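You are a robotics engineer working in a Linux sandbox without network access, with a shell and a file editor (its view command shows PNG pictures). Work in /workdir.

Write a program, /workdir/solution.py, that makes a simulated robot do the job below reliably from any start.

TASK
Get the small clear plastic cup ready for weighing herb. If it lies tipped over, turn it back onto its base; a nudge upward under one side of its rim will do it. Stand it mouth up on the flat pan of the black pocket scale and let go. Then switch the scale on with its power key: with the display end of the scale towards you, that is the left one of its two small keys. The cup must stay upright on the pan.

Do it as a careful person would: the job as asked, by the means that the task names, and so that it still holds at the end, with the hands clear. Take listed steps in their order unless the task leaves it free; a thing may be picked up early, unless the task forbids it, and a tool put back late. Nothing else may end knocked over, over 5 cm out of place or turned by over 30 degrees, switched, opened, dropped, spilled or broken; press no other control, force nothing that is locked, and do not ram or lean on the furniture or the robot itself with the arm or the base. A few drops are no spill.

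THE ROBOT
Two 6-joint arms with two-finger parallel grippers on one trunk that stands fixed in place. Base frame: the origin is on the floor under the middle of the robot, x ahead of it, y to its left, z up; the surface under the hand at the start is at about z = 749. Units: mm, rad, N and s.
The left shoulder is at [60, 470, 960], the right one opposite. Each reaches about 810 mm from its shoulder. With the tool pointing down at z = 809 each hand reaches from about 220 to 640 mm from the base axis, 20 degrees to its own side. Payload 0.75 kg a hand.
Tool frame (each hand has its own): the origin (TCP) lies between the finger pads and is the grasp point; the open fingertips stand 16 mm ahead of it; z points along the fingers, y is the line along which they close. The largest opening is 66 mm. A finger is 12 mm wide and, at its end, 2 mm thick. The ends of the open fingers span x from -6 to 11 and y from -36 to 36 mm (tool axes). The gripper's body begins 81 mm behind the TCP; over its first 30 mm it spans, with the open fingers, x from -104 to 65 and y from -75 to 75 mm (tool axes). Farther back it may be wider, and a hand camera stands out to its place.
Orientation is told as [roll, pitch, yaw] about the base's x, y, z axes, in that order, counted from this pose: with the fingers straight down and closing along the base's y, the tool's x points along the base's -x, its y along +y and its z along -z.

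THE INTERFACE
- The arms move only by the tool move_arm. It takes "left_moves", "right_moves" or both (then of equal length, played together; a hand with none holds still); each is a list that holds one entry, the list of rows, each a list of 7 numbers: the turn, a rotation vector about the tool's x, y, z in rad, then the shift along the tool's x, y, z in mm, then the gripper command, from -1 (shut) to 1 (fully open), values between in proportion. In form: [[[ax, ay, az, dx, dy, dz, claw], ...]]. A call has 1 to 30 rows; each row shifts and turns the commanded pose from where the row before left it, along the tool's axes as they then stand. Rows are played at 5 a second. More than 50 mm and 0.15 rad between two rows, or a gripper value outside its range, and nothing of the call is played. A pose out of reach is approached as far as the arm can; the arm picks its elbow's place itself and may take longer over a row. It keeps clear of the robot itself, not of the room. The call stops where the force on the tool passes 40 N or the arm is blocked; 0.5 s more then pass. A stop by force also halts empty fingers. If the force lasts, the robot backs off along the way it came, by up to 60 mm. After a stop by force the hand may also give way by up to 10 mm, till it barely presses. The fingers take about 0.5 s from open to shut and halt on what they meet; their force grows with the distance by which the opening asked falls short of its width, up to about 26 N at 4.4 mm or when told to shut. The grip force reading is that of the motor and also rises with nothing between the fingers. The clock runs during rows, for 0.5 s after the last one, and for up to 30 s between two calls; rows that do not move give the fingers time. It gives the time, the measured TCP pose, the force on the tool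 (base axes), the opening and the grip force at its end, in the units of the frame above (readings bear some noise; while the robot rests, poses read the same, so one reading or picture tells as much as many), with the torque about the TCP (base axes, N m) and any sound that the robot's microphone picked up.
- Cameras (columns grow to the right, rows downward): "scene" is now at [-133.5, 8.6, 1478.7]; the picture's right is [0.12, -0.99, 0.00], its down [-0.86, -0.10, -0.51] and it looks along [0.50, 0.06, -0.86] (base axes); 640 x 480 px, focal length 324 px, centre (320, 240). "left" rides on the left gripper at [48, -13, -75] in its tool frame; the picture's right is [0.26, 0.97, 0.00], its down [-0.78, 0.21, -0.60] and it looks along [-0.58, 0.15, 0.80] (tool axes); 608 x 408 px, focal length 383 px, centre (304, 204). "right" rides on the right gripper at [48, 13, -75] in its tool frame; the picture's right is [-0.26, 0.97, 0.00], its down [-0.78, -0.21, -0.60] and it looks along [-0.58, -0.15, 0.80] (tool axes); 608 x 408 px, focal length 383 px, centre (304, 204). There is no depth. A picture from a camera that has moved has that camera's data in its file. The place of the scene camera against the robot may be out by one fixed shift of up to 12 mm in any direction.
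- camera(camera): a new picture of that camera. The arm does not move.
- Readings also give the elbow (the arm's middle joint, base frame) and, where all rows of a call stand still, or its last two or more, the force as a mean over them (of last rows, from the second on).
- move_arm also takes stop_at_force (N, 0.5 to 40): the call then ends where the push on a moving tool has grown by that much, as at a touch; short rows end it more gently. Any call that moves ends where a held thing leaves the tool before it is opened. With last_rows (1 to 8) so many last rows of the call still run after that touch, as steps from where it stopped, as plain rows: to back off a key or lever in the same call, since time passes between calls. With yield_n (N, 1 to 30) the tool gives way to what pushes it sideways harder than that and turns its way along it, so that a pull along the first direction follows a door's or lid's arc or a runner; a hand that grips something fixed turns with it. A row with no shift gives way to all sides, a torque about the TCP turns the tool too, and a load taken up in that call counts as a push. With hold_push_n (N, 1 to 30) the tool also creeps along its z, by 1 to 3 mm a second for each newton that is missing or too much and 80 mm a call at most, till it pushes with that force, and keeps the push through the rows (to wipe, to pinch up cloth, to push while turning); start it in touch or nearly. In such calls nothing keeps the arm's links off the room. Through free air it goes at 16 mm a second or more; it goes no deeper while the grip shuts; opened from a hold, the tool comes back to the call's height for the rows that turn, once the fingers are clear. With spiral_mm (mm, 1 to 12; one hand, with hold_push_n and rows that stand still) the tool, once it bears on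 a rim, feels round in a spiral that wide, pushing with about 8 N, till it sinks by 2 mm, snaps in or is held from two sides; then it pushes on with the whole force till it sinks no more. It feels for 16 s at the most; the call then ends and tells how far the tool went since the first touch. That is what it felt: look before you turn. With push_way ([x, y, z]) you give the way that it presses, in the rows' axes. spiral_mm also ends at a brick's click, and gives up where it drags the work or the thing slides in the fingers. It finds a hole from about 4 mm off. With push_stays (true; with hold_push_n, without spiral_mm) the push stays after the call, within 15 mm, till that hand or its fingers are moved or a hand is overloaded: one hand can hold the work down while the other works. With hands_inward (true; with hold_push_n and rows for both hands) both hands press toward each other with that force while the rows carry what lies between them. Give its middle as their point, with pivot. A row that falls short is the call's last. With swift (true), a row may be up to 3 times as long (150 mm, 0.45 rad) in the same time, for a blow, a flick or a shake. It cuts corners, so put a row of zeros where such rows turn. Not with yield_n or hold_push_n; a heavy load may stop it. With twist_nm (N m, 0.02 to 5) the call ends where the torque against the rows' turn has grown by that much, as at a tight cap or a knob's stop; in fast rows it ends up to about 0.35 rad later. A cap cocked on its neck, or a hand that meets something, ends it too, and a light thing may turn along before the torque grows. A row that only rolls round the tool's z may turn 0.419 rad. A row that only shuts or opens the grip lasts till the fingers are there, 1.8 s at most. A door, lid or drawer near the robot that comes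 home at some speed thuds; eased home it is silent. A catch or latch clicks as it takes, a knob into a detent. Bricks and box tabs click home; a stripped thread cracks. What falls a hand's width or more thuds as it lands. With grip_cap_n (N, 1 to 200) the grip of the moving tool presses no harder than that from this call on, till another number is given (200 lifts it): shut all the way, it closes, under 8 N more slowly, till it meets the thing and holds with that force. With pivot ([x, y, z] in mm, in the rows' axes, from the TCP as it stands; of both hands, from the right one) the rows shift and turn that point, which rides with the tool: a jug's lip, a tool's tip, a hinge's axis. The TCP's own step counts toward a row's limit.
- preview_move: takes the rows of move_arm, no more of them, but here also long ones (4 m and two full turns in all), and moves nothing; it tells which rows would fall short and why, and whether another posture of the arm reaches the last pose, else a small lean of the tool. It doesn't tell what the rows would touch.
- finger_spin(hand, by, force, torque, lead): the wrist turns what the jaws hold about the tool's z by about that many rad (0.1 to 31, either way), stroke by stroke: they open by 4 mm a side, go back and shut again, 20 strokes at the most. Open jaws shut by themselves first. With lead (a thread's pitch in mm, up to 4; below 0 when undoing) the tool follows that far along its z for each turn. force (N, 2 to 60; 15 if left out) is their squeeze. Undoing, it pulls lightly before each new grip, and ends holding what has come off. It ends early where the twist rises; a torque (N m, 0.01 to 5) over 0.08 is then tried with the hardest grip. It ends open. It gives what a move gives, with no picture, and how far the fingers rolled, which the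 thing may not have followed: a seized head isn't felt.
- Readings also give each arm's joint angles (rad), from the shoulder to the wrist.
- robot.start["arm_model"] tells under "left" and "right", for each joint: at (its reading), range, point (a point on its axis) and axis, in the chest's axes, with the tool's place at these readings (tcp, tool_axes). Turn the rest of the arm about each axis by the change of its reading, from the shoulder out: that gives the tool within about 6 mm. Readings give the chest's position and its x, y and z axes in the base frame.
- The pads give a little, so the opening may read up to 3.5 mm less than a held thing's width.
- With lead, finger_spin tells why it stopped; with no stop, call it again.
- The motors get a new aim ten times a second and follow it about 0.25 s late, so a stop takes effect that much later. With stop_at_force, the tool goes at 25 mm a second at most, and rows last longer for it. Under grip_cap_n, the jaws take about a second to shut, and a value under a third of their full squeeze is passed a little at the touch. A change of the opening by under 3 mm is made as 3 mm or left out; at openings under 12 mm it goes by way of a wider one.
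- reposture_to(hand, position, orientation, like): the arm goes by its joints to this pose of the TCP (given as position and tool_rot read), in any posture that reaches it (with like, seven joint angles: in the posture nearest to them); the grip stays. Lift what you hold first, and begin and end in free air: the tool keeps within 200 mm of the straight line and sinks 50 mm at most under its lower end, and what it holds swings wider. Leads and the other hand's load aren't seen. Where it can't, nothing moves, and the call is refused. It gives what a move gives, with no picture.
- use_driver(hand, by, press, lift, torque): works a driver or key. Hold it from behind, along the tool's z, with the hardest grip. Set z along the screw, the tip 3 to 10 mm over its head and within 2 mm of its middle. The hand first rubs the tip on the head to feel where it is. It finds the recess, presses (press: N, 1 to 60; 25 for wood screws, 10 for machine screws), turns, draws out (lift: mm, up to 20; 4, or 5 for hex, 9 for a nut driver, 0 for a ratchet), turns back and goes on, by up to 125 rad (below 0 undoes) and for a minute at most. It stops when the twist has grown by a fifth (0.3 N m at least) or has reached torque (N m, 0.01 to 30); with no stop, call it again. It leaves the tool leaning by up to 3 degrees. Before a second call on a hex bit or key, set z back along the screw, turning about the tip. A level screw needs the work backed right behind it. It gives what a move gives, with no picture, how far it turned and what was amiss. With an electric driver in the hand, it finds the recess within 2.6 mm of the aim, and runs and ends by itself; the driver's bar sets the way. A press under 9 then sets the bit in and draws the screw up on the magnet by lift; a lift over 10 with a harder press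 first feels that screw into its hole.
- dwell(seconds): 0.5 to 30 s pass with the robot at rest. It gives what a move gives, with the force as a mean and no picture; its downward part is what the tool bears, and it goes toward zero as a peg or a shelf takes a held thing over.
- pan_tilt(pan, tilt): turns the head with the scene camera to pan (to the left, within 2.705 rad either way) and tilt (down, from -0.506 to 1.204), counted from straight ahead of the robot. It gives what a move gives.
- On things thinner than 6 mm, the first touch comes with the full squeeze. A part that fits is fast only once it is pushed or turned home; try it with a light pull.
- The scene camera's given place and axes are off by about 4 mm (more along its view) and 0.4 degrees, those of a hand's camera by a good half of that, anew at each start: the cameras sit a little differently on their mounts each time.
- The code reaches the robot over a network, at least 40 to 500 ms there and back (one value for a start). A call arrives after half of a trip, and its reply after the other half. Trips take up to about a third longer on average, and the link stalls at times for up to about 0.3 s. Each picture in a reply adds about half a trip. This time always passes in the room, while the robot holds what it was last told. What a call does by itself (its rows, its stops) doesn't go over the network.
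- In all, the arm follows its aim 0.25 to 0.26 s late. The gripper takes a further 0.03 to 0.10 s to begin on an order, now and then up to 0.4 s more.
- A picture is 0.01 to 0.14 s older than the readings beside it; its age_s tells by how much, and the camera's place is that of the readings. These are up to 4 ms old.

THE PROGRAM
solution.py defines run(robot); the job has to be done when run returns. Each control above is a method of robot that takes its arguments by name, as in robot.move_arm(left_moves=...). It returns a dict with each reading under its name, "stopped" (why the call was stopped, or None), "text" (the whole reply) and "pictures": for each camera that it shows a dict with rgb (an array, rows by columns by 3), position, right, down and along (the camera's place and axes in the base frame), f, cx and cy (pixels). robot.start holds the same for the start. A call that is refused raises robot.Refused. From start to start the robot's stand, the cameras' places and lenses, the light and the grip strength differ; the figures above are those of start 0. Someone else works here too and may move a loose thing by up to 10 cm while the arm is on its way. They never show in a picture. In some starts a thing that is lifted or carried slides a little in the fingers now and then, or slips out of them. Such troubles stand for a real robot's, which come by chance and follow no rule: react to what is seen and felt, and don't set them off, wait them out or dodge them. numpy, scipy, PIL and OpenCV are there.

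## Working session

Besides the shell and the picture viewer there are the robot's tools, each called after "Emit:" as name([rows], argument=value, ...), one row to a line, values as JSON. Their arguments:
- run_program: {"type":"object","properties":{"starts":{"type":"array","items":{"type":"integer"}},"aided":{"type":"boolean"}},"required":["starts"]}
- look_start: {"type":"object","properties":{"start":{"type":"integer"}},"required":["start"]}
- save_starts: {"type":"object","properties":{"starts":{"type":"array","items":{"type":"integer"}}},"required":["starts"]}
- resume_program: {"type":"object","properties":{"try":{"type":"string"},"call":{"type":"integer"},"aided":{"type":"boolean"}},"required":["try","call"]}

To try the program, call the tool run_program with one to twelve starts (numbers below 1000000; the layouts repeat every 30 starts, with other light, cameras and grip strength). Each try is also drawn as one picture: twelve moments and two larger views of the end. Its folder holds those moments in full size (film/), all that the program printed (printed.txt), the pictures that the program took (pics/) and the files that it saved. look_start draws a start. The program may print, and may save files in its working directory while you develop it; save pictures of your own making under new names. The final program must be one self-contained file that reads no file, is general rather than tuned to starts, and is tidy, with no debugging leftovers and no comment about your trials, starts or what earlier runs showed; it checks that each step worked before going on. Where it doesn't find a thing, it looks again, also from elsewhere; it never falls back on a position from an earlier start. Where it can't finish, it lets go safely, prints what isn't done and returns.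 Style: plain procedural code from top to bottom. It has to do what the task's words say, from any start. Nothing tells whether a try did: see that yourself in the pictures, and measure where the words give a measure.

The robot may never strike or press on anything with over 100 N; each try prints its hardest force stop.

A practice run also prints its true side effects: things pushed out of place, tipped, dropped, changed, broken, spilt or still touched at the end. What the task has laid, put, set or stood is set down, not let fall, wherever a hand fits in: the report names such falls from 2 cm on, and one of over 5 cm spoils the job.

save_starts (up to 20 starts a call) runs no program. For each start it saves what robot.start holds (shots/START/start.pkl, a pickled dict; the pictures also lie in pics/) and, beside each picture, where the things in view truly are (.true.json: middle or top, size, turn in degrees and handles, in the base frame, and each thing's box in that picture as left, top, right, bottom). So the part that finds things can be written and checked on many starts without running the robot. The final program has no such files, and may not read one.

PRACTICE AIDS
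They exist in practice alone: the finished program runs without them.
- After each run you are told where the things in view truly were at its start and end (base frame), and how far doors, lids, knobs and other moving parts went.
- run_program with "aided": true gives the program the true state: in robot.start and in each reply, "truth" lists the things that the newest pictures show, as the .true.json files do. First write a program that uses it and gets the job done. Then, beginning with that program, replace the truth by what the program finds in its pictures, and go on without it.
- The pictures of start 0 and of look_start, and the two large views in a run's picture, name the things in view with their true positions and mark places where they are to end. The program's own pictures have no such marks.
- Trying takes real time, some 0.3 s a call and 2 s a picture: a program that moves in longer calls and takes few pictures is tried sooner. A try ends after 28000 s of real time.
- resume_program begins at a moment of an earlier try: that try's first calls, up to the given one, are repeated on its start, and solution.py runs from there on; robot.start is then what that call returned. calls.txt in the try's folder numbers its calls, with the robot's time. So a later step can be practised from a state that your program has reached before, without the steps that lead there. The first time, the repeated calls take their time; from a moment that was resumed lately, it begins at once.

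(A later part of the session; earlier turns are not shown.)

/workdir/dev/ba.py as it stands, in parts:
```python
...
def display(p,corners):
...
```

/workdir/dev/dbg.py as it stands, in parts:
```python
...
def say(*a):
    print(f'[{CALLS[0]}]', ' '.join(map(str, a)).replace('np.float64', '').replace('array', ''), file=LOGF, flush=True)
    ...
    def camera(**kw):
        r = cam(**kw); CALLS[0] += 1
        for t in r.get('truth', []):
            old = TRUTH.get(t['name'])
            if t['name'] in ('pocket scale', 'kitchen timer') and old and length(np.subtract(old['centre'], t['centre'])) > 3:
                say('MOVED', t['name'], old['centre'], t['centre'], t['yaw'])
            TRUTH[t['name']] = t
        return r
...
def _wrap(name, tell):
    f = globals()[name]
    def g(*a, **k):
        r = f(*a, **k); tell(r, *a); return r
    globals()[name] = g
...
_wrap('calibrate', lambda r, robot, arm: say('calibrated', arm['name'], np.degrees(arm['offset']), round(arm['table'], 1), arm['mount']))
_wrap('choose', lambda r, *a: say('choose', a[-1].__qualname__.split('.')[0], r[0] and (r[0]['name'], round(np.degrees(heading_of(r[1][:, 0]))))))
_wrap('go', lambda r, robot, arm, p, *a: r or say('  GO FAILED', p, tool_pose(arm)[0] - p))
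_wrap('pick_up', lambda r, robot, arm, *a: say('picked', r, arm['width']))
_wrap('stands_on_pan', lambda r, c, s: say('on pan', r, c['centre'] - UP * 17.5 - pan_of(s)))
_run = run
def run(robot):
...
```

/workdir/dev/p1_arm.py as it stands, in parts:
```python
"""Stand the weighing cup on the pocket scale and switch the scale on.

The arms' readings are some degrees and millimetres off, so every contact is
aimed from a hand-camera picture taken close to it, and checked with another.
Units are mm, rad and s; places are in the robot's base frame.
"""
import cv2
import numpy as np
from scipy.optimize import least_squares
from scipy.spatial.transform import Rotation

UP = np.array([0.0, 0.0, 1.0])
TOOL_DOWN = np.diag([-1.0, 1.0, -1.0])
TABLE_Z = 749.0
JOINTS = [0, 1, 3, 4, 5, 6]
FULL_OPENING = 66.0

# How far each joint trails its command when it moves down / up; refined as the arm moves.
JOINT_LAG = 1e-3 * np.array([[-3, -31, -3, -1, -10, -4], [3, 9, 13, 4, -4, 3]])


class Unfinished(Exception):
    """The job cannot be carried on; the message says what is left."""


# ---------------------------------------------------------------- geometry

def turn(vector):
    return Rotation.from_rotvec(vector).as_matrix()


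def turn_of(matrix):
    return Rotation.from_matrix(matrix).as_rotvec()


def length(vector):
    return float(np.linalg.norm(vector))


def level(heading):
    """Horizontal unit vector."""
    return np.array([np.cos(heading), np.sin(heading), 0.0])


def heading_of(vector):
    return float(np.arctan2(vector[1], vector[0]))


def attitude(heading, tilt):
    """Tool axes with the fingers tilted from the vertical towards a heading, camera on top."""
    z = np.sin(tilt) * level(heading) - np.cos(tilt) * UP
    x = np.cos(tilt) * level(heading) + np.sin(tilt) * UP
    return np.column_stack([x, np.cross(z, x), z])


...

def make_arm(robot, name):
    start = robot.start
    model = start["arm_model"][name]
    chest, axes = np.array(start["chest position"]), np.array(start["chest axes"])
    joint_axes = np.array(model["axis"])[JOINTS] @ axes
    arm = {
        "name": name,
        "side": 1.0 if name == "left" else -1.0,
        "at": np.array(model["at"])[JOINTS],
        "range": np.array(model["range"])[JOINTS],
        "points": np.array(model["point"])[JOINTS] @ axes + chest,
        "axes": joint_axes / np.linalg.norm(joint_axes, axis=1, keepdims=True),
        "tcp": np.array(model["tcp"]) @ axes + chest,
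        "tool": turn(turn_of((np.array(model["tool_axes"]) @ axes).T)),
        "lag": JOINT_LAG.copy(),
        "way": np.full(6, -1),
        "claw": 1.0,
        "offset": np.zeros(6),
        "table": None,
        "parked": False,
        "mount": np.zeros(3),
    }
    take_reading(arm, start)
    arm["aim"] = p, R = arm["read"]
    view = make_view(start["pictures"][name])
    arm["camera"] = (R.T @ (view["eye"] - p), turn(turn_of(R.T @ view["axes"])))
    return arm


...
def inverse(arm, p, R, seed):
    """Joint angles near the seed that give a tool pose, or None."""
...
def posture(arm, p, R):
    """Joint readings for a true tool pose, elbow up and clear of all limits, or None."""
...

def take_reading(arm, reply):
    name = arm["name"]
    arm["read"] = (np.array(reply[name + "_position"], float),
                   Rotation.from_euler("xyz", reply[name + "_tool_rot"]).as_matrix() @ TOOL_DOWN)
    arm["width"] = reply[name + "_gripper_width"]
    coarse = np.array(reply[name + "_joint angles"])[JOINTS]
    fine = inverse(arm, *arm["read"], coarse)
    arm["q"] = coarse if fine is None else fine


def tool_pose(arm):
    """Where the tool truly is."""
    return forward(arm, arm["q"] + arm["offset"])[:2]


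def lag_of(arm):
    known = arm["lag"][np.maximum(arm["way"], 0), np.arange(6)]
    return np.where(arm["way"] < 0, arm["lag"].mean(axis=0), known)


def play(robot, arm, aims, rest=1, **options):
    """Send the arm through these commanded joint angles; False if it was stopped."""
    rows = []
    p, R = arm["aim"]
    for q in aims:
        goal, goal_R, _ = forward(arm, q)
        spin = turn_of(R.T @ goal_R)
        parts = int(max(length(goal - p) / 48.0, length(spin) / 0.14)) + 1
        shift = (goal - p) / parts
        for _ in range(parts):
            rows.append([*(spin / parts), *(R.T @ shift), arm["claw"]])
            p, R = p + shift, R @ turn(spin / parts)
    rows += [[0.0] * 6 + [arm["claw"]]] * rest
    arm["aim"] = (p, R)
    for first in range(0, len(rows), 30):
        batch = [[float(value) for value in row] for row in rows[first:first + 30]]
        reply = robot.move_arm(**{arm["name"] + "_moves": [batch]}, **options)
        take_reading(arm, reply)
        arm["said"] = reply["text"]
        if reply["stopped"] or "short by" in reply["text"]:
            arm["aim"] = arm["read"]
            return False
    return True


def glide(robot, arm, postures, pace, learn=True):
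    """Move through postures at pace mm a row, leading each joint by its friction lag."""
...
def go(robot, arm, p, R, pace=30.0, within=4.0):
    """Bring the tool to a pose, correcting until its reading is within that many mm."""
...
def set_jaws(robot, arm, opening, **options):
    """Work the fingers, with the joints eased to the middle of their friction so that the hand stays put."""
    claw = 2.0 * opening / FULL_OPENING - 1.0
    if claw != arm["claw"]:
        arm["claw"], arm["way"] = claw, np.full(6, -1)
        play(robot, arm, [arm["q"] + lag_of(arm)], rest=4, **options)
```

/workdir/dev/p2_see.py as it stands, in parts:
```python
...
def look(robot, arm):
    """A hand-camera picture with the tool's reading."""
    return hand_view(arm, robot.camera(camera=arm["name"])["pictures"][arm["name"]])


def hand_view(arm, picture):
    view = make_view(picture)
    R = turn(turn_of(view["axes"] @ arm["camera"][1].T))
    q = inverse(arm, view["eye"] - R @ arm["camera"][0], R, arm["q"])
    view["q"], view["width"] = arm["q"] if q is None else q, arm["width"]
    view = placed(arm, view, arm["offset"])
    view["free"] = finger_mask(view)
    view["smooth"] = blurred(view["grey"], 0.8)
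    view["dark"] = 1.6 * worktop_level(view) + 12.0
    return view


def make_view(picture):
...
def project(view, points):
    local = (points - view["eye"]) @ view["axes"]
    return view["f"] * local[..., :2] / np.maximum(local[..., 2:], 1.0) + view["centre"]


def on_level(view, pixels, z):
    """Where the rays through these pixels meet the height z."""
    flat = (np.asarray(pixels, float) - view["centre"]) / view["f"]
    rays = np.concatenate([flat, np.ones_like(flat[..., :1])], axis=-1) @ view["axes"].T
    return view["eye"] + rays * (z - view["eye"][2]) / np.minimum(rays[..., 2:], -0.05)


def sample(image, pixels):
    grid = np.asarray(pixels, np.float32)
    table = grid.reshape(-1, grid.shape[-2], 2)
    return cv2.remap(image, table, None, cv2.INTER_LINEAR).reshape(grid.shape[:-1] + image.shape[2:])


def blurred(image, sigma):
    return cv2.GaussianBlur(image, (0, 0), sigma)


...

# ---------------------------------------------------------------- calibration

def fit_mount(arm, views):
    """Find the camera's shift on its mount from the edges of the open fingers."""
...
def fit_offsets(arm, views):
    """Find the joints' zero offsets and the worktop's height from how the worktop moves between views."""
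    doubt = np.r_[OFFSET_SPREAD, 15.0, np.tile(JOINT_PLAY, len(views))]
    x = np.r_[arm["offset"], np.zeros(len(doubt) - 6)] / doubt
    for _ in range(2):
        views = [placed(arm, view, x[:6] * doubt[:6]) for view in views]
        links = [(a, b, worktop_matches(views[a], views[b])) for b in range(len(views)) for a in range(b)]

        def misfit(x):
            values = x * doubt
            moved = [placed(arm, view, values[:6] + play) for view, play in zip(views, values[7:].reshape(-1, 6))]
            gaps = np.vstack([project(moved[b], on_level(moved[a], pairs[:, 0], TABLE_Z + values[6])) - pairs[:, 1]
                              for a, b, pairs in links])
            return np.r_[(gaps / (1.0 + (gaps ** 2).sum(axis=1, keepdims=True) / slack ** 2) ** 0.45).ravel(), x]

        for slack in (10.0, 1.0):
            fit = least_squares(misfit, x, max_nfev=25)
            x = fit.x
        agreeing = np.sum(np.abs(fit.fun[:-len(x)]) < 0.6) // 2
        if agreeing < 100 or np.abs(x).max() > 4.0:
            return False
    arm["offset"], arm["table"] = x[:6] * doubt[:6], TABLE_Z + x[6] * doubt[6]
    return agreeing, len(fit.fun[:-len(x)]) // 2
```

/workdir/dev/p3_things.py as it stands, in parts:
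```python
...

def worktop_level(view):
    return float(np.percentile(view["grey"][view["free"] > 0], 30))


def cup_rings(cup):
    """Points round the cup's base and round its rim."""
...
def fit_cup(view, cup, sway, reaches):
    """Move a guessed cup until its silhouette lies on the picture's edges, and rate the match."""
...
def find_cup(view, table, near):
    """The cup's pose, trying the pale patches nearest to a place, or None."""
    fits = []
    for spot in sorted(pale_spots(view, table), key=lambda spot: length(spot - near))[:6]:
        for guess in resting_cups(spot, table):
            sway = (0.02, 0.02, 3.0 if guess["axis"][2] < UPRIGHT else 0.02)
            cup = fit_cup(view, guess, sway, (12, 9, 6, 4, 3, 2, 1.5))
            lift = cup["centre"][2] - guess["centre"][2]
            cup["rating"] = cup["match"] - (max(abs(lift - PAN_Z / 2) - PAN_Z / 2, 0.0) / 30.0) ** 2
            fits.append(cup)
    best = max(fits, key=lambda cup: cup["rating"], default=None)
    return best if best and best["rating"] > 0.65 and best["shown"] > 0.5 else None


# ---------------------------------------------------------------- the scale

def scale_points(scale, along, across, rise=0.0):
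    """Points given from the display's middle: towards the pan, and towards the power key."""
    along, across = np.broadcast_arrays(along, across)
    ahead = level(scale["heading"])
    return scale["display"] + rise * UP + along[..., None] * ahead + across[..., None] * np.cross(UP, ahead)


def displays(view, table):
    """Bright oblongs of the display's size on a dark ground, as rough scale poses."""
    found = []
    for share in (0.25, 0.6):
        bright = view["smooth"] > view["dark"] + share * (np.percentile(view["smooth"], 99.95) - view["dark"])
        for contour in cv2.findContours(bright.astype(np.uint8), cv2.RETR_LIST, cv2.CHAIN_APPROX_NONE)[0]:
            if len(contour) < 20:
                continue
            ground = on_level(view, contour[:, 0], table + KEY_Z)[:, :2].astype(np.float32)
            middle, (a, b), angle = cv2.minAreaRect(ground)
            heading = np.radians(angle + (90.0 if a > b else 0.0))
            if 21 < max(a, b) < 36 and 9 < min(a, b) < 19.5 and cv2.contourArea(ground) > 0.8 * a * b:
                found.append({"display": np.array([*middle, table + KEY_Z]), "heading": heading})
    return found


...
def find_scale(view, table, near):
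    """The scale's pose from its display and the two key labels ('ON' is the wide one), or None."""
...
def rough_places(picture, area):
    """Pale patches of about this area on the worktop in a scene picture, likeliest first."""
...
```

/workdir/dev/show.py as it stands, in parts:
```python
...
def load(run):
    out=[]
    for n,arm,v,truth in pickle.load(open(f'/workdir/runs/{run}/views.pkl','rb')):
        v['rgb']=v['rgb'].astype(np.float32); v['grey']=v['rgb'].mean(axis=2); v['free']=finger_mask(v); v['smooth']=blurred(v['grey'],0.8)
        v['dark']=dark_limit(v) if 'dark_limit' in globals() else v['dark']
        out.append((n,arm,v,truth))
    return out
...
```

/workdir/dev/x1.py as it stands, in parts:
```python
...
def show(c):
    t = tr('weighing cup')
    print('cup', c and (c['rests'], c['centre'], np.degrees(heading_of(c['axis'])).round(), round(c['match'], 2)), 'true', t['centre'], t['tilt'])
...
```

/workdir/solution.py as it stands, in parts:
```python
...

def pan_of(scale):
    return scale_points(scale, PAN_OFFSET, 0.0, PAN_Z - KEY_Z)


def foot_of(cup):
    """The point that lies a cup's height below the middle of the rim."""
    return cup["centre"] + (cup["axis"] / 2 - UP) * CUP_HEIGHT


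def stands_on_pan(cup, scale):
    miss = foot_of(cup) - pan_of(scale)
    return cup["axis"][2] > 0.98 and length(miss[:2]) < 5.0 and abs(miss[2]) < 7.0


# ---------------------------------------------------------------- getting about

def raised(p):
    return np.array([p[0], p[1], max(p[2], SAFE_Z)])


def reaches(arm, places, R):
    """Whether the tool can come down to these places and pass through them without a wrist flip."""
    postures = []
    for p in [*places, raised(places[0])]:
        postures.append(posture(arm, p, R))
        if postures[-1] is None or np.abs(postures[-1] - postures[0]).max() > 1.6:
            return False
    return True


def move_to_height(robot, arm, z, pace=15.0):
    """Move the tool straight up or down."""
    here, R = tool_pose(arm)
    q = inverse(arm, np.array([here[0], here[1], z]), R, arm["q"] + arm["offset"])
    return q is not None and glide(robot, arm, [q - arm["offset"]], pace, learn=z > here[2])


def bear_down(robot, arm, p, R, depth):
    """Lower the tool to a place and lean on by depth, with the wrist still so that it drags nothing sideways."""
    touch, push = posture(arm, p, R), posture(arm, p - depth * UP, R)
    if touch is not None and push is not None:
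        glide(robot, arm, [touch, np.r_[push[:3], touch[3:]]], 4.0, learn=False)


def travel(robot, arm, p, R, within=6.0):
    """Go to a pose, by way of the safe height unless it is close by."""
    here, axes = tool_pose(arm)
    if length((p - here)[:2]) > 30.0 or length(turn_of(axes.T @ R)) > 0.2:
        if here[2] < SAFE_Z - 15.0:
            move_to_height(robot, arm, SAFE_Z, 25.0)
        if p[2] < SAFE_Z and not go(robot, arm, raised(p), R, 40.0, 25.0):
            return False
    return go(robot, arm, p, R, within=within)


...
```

```bash
cd /workdir && mkdir -p dev/old && cp dev/p[0-4]_*.py dev/old/ && python3 - <<'E'
arm=open('dev/p1_arm.py').read(); see=open('dev/p2_see.py').read(); things=open('dev/p3_things.py').read()
head='''"""Stand the weighing cup on the pocket scale and switch the scale on.

The arms' readings are some degrees and millimetres off, so every contact is
aimed from a hand-camera picture taken close to it, and checked with another.
Units are mm, rad and s; places are in the robot's base frame.
"""
import cv2
import numpy as np
from scipy.optimize import least_squares
from scipy.spatial.transform import Rotation

UP = np.array([0.0, 0.0, 1.0])
TOOL_DOWN = np.diag([-1.0, 1.0, -1.0])
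TABLE_Z = 749.0
SAFE_Z = TABLE_Z + 120.0
WORK_MIDDLE = np.array([400.0, 0.0, TABLE_Z])
PARKING = np.array([300.0, 310.0, 1020.0])

# The arm: which readings are real joints, how far each trails its command when it
# turns backwards / forwards, and how far its zero and its readings may be out.
JOINTS = [0, 1, 3, 4, 5, 6]
JOINT_LAG = 1e-3 * np.array([[-3, -31, -3, -1, -10, -4], [3, 9, 13, 4, -4, 3]])
OFFSET_SPREAD = np.radians([1.2, 1.2, 1.2, 3.0, 3.0, 3.0])
JOINT_PLAY = np.radians([0.07, 0.07, 0.07, 0.15, 0.15, 0.15])

# The hand, in tool axes; a finger's y counts from its pad.
FULL_OPENING = 66.0
TIP_CORNER = np.array([8.6, 0.0, 16.0])
FINGER_EDGES = np.array([[(8.6, 1.8, 16), (18.2, 21.6, -30)], [(-1.3, 0, 16), (-17.1, 4.4, -30)],
                         [(8.6, 0, 16), (-1.3, 0, 16)]])
FINGER_WEDGE = np.array([(8.6, 0, 16), (8.6, 1.8, 16), (-1.3, 0, 16), (-1.3, 1.8, 16),
                         (19.5, 4.5, -36), (19.5, 24.2, -36), (-26, 6.5, -56), (-26, 28, -56)])
FINGER_ROOT = np.array([(19.5, 4.5, -36), (19.5, 27, -36), (26.5, 5, -45), (26.5, 28, -45),
                        (26.5, 6, -62), (26.5, 28, -62), (-10, 6, -62), (-10, 28, -62)])
LOW_PARTS = (((0, 33, -3), 14.0), ((0, -33, -3), 14.0), ((-104, 0, -85), 30.0))  # middle, radius
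RIM_IN_HAND = np.array([3.0, 0.0, 0.0])
TILT, KEY_LEAN = np.radians(35.0), np.radians(-18.0)

# The things. Offsets on the scale count from the middle of its display.
CUP_BASE_R, CUP_RIM_R, CUP_HEIGHT = 14.8, 21.0, 35.0
CUP_SLANT = np.arctan2(CUP_RIM_R - CUP_BASE_R, CUP_HEIGHT)
UPRIGHT = 0.8  # least upward part of a standing cup's axis
KEY_Z, PAN_Z = 13.0, 14.0
KEY_OFFSET, PAN_OFFSET = 18.0, 36.5
CUP_AREA, DISPLAY_AREA = 1600.0, 380.0
CARRY_HEIGHT, CLUTTER_HEIGHT = 25.0, 45.0

# Views of the worktop (ahead, across, height, heading and tilt in degrees), and steps of a search.
CALIBRATION_POSES = ((-20, 10, 170, 85, 35), (20, -45, 130, 100, 25), (-60, -40, 120, 75, 30),
                     (10, 40, 125, 78, 37), (-90, -20, 150, 95, 30), (-40, -90, 140, 110, 35))
SEARCH_STEPS = ((0, 0), (70, 0), (-70, 0), (0, -120), (0, 120), (100, -100), (100, 100),
                (-100, -100), (-100, 100), (0, -240), (0, 240), (160, 0))
STEPS = ("righting the cup", "standing it on the pan", "switching the scale on")


'''
arm=arm[arm.index('class Unfinished'):]
arm=arm.replace('''        arm["said"] = reply["text"]\n''','')
arm=arm.replace('''def make_arm(robot, name):
''','''def make_arm(robot, name):
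    """An arm's chain of joints and all that is learnt about it on the way."""
''')
arm=arm.replace('''        "mount": np.zeros(3),
    }''','''        "mount": np.zeros(3),
        "clutter": coloured_spots(make_view(start["pictures"]["scene"])),
    }''')
arm=arm.replace('''def take_reading(arm, reply):
''','''def take_reading(arm, reply):
    """Note the tool's reading, and from it the joint angles more finely than they are told."""
''')
arm=arm.replace('''def lag_of(arm):
''','''def lag_of(arm):
    """Each joint's lag for the way it last turned: 0 backwards, 1 forwards, -1 eased."""
''')
see=see.replace('''    """A hand-camera picture with the tool's reading."""
    return hand_view(arm, robot.camera(camera=arm["name"])["pictures"][arm["name"]])


def hand_view(arm, picture):
    view = make_view(picture)
''','''    """A hand-camera picture with the camera's true place; brings the map of clutter up to date."""
    view = make_view(robot.camera(camera=arm["name"])["pictures"][arm["name"]])
''')
see=see.replace('''    view["dark"] = 1.6 * worktop_level(view) + 12.0
    return view
''','''    view["dark"] = 1.6 * np.percentile(view["grey"][view["free"] > 0], 30) + 12.0
    unseen = [spot for spot in arm["clutter"] if sample(view["free"], project(view, spot[None]))[0] < 0.5]
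    arm["clutter"] = np.vstack([*unseen, coloured_spots(view)])
    return view
''')
see=see.replace('''# ---------------------------------------------------------------- calibration
''','''def coloured_spots(view):
    """Spots within reach, 5 mm apart, that strongly coloured things take up."""
    rgb = blurred(view["rgb"], 1.5)
    rows, cols = np.nonzero(np.ptp(rgb, axis=2) > 0.7 * rgb.mean(axis=2) + 20.0)
    spots = on_level(view, np.column_stack([cols, rows]), TABLE_Z + CLUTTER_HEIGHT)
    return 5.0 * np.unique(np.round(spots[np.linalg.norm(spots - WORK_MIDDLE, axis=1) < 330.0] / 5.0), axis=0)


# ---------------------------------------------------------------- calibration
''')
see=see.replace('''    return agreeing, len(fit.fun[:-len(x)]) // 2''','''    return True''')
things=things.replace('''def worktop_level(view):
    return float(np.percentile(view["grey"][view["free"] > 0], 30))


''','')
things=things.replace('''# ---------------------------------------------------------------- the scale
''','''def foot_of(cup):
    """The point that lies a cup's height below the middle of the rim."""
    return cup["centre"] + (cup["axis"] / 2 - UP) * CUP_HEIGHT


def base_contrast(view, cup):
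    """How much brighter the picture is just inside the cup's base than just outside it."""
    ring = project(view, np.split(cup_rings(cup), 2)[0])
    middle = ring.mean(axis=0)
    inside, outside = (sample(view["smooth"], middle + size * (ring - middle)) for size in (0.9, 1.06))
    return np.mean(inside - outside)


def held_foot(view):
    """The way from the TCP to the spot that the held cup would stand on, however it has slid or swung."""
    guess = {"centre": view["p"] + view["R"] @ RIM_IN_HAND - UP * CUP_HEIGHT / 2, "axis": UP}
    cup = fit_cup(view, guess, (0.02, 0.02, 0.02), FIT_REACHES)
    if cup["match"] < 0.4:
        return foot_of(guess) - view["p"]
    rim = foot_of(cup) + CUP_HEIGHT * UP
    axes = [turn(view["R"][:, 1] * swing) @ UP for swing in np.radians(np.arange(-30, 31))]
    contrasts = [base_contrast(view, {"centre": rim - axis * CUP_HEIGHT / 2, "axis": axis}) for axis in axes]
    axis = axes[np.argmax(contrasts)]
    return rim - CUP_HEIGHT * axis - CUP_BASE_R * length(axis[:2]) * UP - view["p"]


# ---------------------------------------------------------------- the scale
''')
things=things.replace("(12, 9, 6, 4, 3, 2, 1.5)","FIT_REACHES")
head=head.replace('''CARRY_HEIGHT, CLUTTER_HEIGHT = 25.0, 45.0
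''','''CARRY_HEIGHT, CLUTTER_HEIGHT = 25.0, 45.0
FIT_REACHES = (12, 9, 6, 4, 3, 2, 1.5)  # how far from an outline its edges are sought, round by round
''')
things=things.replace('''def displays(view, table):''','''def pan_of(scale):
    return scale_points(scale, PAN_OFFSET, 0.0, PAN_Z - KEY_Z)


def displays(view, table):''')
job='''

# ---------------------------------------------------------------- getting about

def raised(p):
    return np.array([p[0], p[1], max(p[2], SAFE_Z)])


def reaches(arm, places, R):
    """Whether the tool can come down to these places and pass through them without a wrist flip."""
    postures = []
    for p in [*places, raised(places[0])]:
        postures.append(posture(arm, p, R))
        if postures[-1] is None or np.abs(postures[-1] - postures[0]).max() > 1.6:
            return False
    return True


def brushes(clutter, places, R):
    """Whether a low part of the hand would meet the clutter at one of these places."""
    for p in places:
        for middle, radius in LOW_PARTS:
            gaps = clutter - (p + R @ middle)
            if np.any((np.hypot(gaps[:, 0], gaps[:, 1]) < radius) & (gaps[:, 2] > -10.0)):
                return True
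    return False


def move_to_height(robot, arm, z, pace=15.0):
    """Move the tool straight up or down."""
    here, R = tool_pose(arm)
    q = inverse(arm, np.array([here[0], here[1], z]), R, arm["q"] + arm["offset"])
    return q is not None and glide(robot, arm, [q - arm["offset"]], pace, learn=z > here[2])


def bear_down(robot, arm, p, R, depth):
    """Lower the tool to a place and lean on by depth, with the wrist still so that it drags nothing sideways."""
    touch, push = posture(arm, p, R), posture(arm, p - depth * UP, R)
    if touch is not None and push is not None:
        glide(robot, arm, [touch, np.r_[push[:3], touch[3:]]], 4.0, learn=False)


def lift_off(robot, arm):
    """Raise the tool a little by the shoulder alone, so that it leaves what it presses without dragging it."""
    aim = inverse(arm, *arm["aim"], arm["q"])
    arm["way"][1] = 0
    aim[1] = arm["q"][1] - 0.02 + lag_of(arm)[1]
    play(robot, arm, [aim])


def travel(robot, arm, p, R, within=6.0):
    """Go to a pose, by way of the safe height unless it is close by."""
    here, axes = tool_pose(arm)
    if length((p - here)[:2]) > 30.0 or length(turn_of(axes.T @ R)) > 0.2:
        if here[2] < SAFE_Z - 15.0:
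            move_to_height(robot, arm, SAFE_Z, 25.0)
        if p[2] < SAFE_Z and not go(robot, arm, raised(p), R, 40.0, 25.0):
            return False
    return go(robot, arm, p, R, within=within)


def park(robot, arm):
    if not arm["parked"]:
        arm["parked"] = travel(robot, arm, PARKING * [1.0, arm["side"], 1.0], TOOL_DOWN, 30.0)


def calibrate(robot, arm):
    """Learn the camera's mount and the joints' offsets from views of the worktop."""
    views = []
    for x, y, height, heading, tilt in CALIBRATION_POSES:
        R = attitude(-arm["side"] * np.radians(heading), np.radians(tilt))
        travel(robot, arm, WORK_MIDDLE + [x, -arm["side"] * y, height], R, 30.0)
        views.append(look(robot, arm))
        if len(views) >= 4:
            fit_mount(arm, views)
            if fit_offsets(arm, views):
                return
    raise Unfinished(f"the {arm['name']} arm could not be calibrated")


def take_over(robot, arms, arm):
    """Make this the working arm, first in the list, with the other one out of the way."""
    arms.sort(key=lambda other: other is not arm)
    park(robot, arms[1])
    arm["parked"] = False
    if arm["table"] is None:
        calibrate(robot, arm)


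def choose(robot, arms, plans):
    """The arm and attitude of the first plan (arm, attitude, places) in reach, clear of clutter if one is."""
    for arm, R, places in sorted(plans, key=lambda plan: brushes(arms[0]["clutter"], plan[2], plan[1])):
        if reaches(arm, places, R):
            take_over(robot, arms, arm)
            return arm, R
    return None, None


def overhand(arms):
    """Arms and attitudes with the hand reaching across the worktop and its camera looking straight down."""
    return [(arm, attitude(-arm["side"] * np.radians(heading), TILT))
            for arm in arms for heading in (85, 78, 92, 71, 100, 64, 110, 125, 50, 30, 10)]


def lookout(spot, height, R):
    """The tool place at this height from which the camera has a spot ahead of the fingers."""
    return np.array([spot[0], spot[1], TABLE_Z + height]) - 40.0 * level(heading_of(R[:, 2]))


def places_to_look(robot, near, area):
    """Spots and heights: where a thing should be, what the scene camera suggests, then all round."""
    if near is not None:
        yield near, 120.0
    for place in rough_places(robot.camera(camera="scene")["pictures"]["scene"], area):
        yield place, 130.0
    for x, y in SEARCH_STEPS:
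        yield (WORK_MIDDLE if near is None else near) + [x, y, 0.0], 190.0


def seek(robot, arms, name, find, near, area):
    """A thing and the view that shows it, from a hand camera above it."""
    for spot, height in places_to_look(robot, near, area):
        arm, R = choose(robot, arms, [(arm, R, [lookout(spot, height, R)]) for arm, R in overhand(arms)])
        if arm:
            travel(robot, arm, lookout(spot, height, R), R, 15.0)
            set_jaws(robot, arm, FULL_OPENING)
            view = look(robot, arm)
            thing = find(view, arm["table"], spot)
            if thing:
                return thing, view
    raise Unfinished(f"the {name} is nowhere to be seen")


# ---------------------------------------------------------------- righting the cup

def nudge_route(cup, R):
    """Tool places: above the cup, before its mouth, up under its rim, and on over its base's edge."""
    mouth = level(heading_of(cup["axis"]))
    top = cup["centre"] + cup["axis"] * CUP_HEIGHT / 2 + CUP_RIM_R * np.cross(cup["axis"], np.cross(UP, mouth))
    steps = ((12, 38), (12, -21), (-2, -21), (-13, -11), (-26, -4), (-42, 0))
    return [top + out * mouth + up * UP - R @ TIP_CORNER for out, up in steps]


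def right_cup(robot, arms, cup):
    """Tip the lying cup onto its base with a fingertip; returns where to look for it next."""
    push = heading_of(-cup["axis"])
    attitudes = [attitude(push + np.radians(skew), TILT) for skew in sorted(range(-63, 64, 7), key=abs)]
    arm, R = choose(robot, arms, [(arm, R, nudge_route(cup, R))
                                  for some in (attitudes[:11], attitudes[11:]) for arm in arms for R in some])
    if not arm:
        raise Unfinished("neither hand reaches into the cup's mouth")
    set_jaws(robot, arm, 0.0)
    if not travel(robot, arm, nudge_route(cup, R)[0], R):
        return cup["centre"]
    seen = find_cup(look(robot, arm), arm["table"], cup["centre"])
    if not seen or length(seen["centre"] - cup["centre"]) > 12.0 or seen["axis"] @ cup["axis"] < 0.97:
        return (seen or cup)["centre"]
    route = nudge_route(seen, R)
    if reaches(arm, route, R) and go(robot, arm, route[1], R, 15.0, 2.0):
        glide(robot, arm, [posture(arm, p, R) for p in route[2:]], 6.0, learn=False)
    move_to_height(robot, arm, SAFE_Z)
    return seen["centre"] + 2 * CUP_BASE_R * level(push)


# ---------------------------------------------------------------- moving the cup

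def holding_place(foot, R):
    """Where the tool is when it holds, by the rim, a cup that stands on this spot."""
    return foot + CUP_HEIGHT * UP - R @ RIM_IN_HAND


def holds_cup(arm):
    return arm["claw"] < -0.99 and 2 * CUP_BASE_R < arm["width"] < 2 * CUP_RIM_R + 4.0


def pick_up(robot, arm, cup, R):
    """Grip the standing cup across its rim; returns the spot it stands on, or None."""
    set_jaws(robot, arm, 2 * CUP_RIM_R + 16.0)
    if not travel(robot, arm, holding_place(foot_of(cup), R) + 35.0 * UP, R, 4.0):
        return None
    seen = find_cup(look(robot, arm), arm["table"], cup["centre"])
    if not seen or length(seen["centre"] - cup["centre"]) > 15.0 or seen["axis"][2] < UPRIGHT:
        return None
    grip = holding_place(foot_of(seen), R)
    if not (go(robot, arm, grip + 16.0 * UP, R, 15.0, 2.5) and go(robot, arm, grip, R, 10.0, 2.0)):
        return None
    set_jaws(robot, arm, 0.0, grip_cap_n=5.0)
    return foot_of(seen) if holds_cup(arm) else None


def carrying_z(arm, R):
    return holding_place(UP * (arm["table"] + CARRY_HEIGHT), R)[2]


def carry(robot, arm, p, R):
    """Take the held cup, just high enough to clear the scale, to above a tool place."""
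    z = carrying_z(arm, R)
    if tool_pose(arm)[0][2] < z - 6.0 and not move_to_height(robot, arm, z, 10.0):
        return False
    return holds_cup(arm) and go(robot, arm, np.array([p[0], p[1], z]), R, 20.0, 7.0) and holds_cup(arm)


def scale_viewpoint(arm, scale, R):
    """The tool place from which the camera sees the display past the held cup and the fingers."""
    eye = UP * carrying_z(arm, R) + R @ arm["camera"][0]
    ray = R @ arm["camera"][1] @ [0.45 * arm["side"], -0.3, 1.0]
    return UP * carrying_z(arm, R) + scale["display"] - eye - ray * (scale["display"][2] - eye[2]) / ray[2]


def let_go(robot, arm, p, R):
    """Set a held cup down with the tool at this pose, open the fingers and withdraw upwards."""
    if holds_cup(arm):
        bear_down(robot, arm, p, R, 2.5)
    set_jaws(robot, arm, min(arm["width"] + 20.0, FULL_OPENING))
    if tool_pose(arm)[0][2] < SAFE_Z - 15.0:
        move_to_height(robot, arm, SAFE_Z)


def move_cup(robot, arms, cup, scale):
    """Put the standing cup on the pan, or back if the scale has gone; returns where to look for it next."""
    feet = [foot + lift * UP for foot in (foot_of(cup), pan_of(scale)) for lift in (-4.0, 35.0)]
    arm, R = choose(robot, arms, [(arm, R, [holding_place(foot, R) for foot in feet]) for arm, R in overhand(arms)])
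    if not arm:
        raise Unfinished("neither hand reaches both the cup and the pan")
    spot = pick_up(robot, arm, cup, R)
    if spot is None:
        let_go(robot, arm, holding_place(foot_of(cup), R), R)
        return cup["centre"]
    viewpoint = scale_viewpoint(arm, scale, R)
    if not reaches(arm, [viewpoint], R):
        spot = pan_of(scale)
    elif carry(robot, arm, viewpoint, R):
        seen = find_scale(look(robot, arm), arm["table"], scale["display"])
        if seen and reaches(arm, [holding_place(pan_of(seen), R)], R):
            spot = pan_of(seen)
    p = holding_place(spot, R)
    if holds_cup(arm) and carry(robot, arm, p, R):
        p = spot - held_foot(look(robot, arm))
        go(robot, arm, p + 8.0 * UP, R, 10.0, 1.5)
    let_go(robot, arm, p, R)
    return tool_pose(arm)[0]


def stands_on_pan(cup, scale, within):
    miss = foot_of(cup) - pan_of(scale)
    return cup["axis"][2] > 0.98 and length(miss[:2]) < within and abs(miss[2]) < 7.0


# ---------------------------------------------------------------- switching on

def key_place(scale, R, height):
    """Where the tool is with its fingertip over the key's inner side; at its outer side the scale would rock."""
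    return scale_points(scale, -1.0, KEY_OFFSET - 1.0, height) - R @ TIP_CORNER


def switch_on(robot, arms, scale, depth):
    """Press the power key once, unless the display shows digits; returns whether it does afterwards.

    The shut fingers lean away from the cup, which also lets the camera read the display free of glare.
    """
    attitudes = [attitude(scale["heading"] + np.radians(skew), KEY_LEAN) for skew in (170, 180, 160, 150, 195, 135)]
    arm, R = choose(robot, arms, [(arm, R, [key_place(scale, R, 28.0), key_place(scale, R, -depth)])
                                  for arm in arms for R in attitudes])
    if not arm:
        raise Unfinished("neither hand reaches the power key")
    set_jaws(robot, arm, 0.0)
    if not travel(robot, arm, key_place(scale, R, 28.0), R, 3.0):
        return False
    seen = find_scale(look(robot, arm), arm["table"], scale["display"])
    if not seen or length(seen["display"] - scale["display"]) > 10.0:
        return False
    if not seen["on"] and go(robot, arm, key_place(seen, R, 8.0), R, 10.0, 1.5):
        bear_down(robot, arm, key_place(seen, R, 0.0), R, depth)
        lift_off(robot, arm)
        go(robot, arm, key_place(seen, R, 28.0), R, 15.0, 6.0)
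        seen = find_scale(look(robot, arm), arm["table"], seen["display"])
    return bool(seen and seen["on"])


# ---------------------------------------------------------------- the job

def run(robot):
    """Look at how things stand and take the step that is due, until none is."""
    arms = [make_arm(robot, name) for name in ("right", "left")]
    cup_place = scale_place = None
    scale_on, depth, due = False, 6.0, 0
    try:
        for _ in range(16):
            cup, view = seek(robot, arms, "cup", find_cup, cup_place, CUP_AREA)
            cup_place = cup["centre"]
            if cup["axis"][2] < UPRIGHT:
                due = 0
                cup_place = right_cup(robot, arms, cup)
                continue
            due = 1
            scale = find_scale(view, arms[0]["table"], cup_place)
            scale = scale or seek(robot, arms, "scale", find_scale, scale_place, DISPLAY_AREA)[0]
            scale_place = scale["display"]
            if not stands_on_pan(cup, scale, 7.0 if scale_on else 5.0):
                cup_place = move_cup(robot, arms, cup, scale)
            elif not scale_on:
                due = 2
                scale_on = switch_on(robot, arms, scale, depth)
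                depth = min(depth + 3.0, 14.0)
            else:
                print("The cup stands on the pan and the scale is on.")
                break
        else:
            raise Unfinished("the same steps failed again and again")
    except (Unfinished, robot.Refused) as trouble:
        print(f"Not done: {', '.join(STEPS[due:])} ({trouble}).")
        here, R = tool_pose(arms[0])
        let_go(robot, arms[0], np.array([here[0], here[1], TABLE_Z + CUP_HEIGHT]), R)
    park(robot, arms[0])
'''
src=head+arm.rstrip()+'\n\n\n'+see.strip()+'\n\n\n'+things.strip()+'\n'+job
open('dev/main.py','w').write(src)
E
rm dev/p[0-4]_*.py
cat > dev/build.sh <<'E'
#!/bin/bash
cd /workdir/dev; cat main.py $@ > ../solution.py; python3 -m py_compile ../solution.py
E
cat > dev/load.py <<'E'
import pickle,sys,time,types,glob
exec(open('/workdir/dev/main.py').read())
np.set_printoptions(suppress=True,precision=1,linewidth=200)
E
python3 - <<'E'
s=open('/workdir/dev/dbg.py').read()
s=s.replace("""say('choose', a[-1].__qualname__.split('.')[0], r[0]""","""say('choose', __import__('sys')._getframe(2).f_code.co_name, len(a[1][0]['clutter']), r[0]""")
s=s.replace("lambda r, c, s: say('on pan'","lambda r, c, s, w: say('on pan'")
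s=s.replace("_run = run","_wrap('bear_down', lambda r, robot, arm, p, *a: say('  bore', tool_pose(arm)[0] - p))\n_wrap('lift_off', lambda r, robot, arm: say('  lifted', tool_pose(arm)[0]))\n_run = run")
open('/workdir/dev/dbg.py','w').write(s)
E
dev/build.sh dbg.py; wc -l dev/main.py; awk 'length>120' dev/main.py | wc -l; python3 -m pyflakes dev/main.py 2>&1 | head
cat > /tmp/cl.py <<'E'
exec(open('/workdir/dev/show.py').read().split("if __name__")[0])
for s in range(0,30,3):
    st=pickle.load(open(f'/workdir/shots/{s}/start.pkl','rb'))
    t=time.time(); c=coloured_spots(make_view(st['pictures']['scene']))
    near=c[(c[:,0]<520)]
    print(s,len(c),len(near),near.min(0),near.max(0),round(time.time()-t,2))
for run in ('019_start26','019_start21','012_start13','012_start12'):
    for n,arm,v,t in load(run):
        c=coloured_spots(v); 
        if len(c): 
            near=c[c[:,0]<520]
            print(run,n,len(c),len(near), (near.min(0),near.max(0)) if len(near) else '', t['kitchen timer']['centre'])
E
python3 /tmp/cl.py
```

```text
960 dev/main.py
1
python3.13: No module named pyflakes
0 192 136 [ 340. -295.  795.] [515. 190. 795.] 0.04
3 114 114 [405.  95. 795.] [460. 150. 795.] 0.04
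6 113 113 [335.  80. 795.] [390. 140. 795.] 0.04
9 90 90 [445. 145. 795.] [495. 200. 795.] 0.04
12 151 138 [ 325. -310.  795.] [515. 175. 795.] 0.04
15 125 125 [385.  80. 795.] [445. 140. 795.] 0.04
18 134 134 [335.  70. 795.] [390. 130. 795.] 0.04
21 111 111 [380.  90. 795.] [435. 145. 795.] 0.04
24 114 114 [375.  90. 795.] [430. 150. 795.] 0.04
27 118 118 [385.  70. 795.] [440. 130. 795.] 0.04
019_start26 4 39 39 (array([370.,  85., 795.]), array([430., 110., 795.])) [400.0, 110.0, 766.0]
019_start26 10 83 83 (array([365.,  85., 795.]), array([425., 145., 795.])) [400.0, 110.0, 766.0]
019_start26 23 27 27 (array([345.,  95., 795.]), array([395., 120., 795.])) [400.0, 110.0, 766.0]
019_start26 30 35 35 (array([345.,  95., 795.]), array([405., 115., 795.])) [400.0, 110.0, 766.0]
019_start26 53 38 0  [400.0, 110.0, 766.0]
019_start26 66 30 0  [400.0, 110.0, 766.0]
019_start26 74 32 0  [400.0, 110.0, 766.0]
019_start26 82 30 0  [400.0, 110.0, 766.0]
019_start26 90 36 0  [400.0, 110.0, 766.0]
019_start26 98 32 0  [400.0, 110.0, 766.0]
019_start26 107 26 0  [400.0, 110.0, 766.0]
019_start26 115 32 0  [400.0, 110.0, 766.0]
019_start26 123 25 0  [400.0, 110.0, 766.0]
019_start26 131 30 0  [400.0, 110.0, 766.0]
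019_start26 139 36 0  [400.0, 110.0, 766.0]
019_start26 147 33 0  [400.0, 110.0, 766.0]
019_start26 155 30 0  [400.0, 110.0, 766.0]
019_start26 163 25 0  [400.0, 110.0, 766.0]
019_start21 4 34 34 (array([375.,  95., 795.]), array([425., 120., 795.])) [400.0, 110.0, 766.0]
019_start21 10 120 120 (array([370.,  90., 795.]), array([435., 155., 795.])) [400.0, 110.0, 766.0]
019_start21 22 16 16 (array([370.,  75., 795.]), array([405.,  90., 795.])) [400.0, 110.0, 766.0]
019_start21 29 40 40 (array([365.,  75., 795.]), array([420., 100., 795.])) [400.0, 110.0, 766.0]
019_start21 48 43 0  [400.0, 110.0, 766.0]
012_start13 21 17 17 (array([410., 140., 795.]), array([440., 155., 795.])) [450.0, 160.0, 766.0]
012_start13 28 32 32 (array([405., 140., 795.]), array([460., 155., 795.])) [450.0, 160.0, 766.0]
012_start13 47 19 0  [450.0, 160.0, 766.0]
012_start12 10 91 91 (array([315., 125., 795.]), array([380., 180., 795.])) [350.0, 160.0, 766.0]
012_start12 23 30 30 (array([320., 130., 795.]), array([370., 160., 795.])) [350.0, 160.0, 766.0]
012_start12 30 38 38 (array([320., 130., 795.]), array([380., 150., 795.])) [350.0, 160.0, 766.0]
```

```bash
cd /workdir && grep -c '^def ' dev/main.py; grep '^def ' dev/main.py | sort | uniq -d; awk 'length>120' dev/main.py; grep -c '^$' dev/main.py
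```

```text
77
        if min(label[1] for label in labels) > 0.06 and wide - narrow > 0.3 and abs(scale["display"][2] - table - KEY_Z) < 20:
176
```

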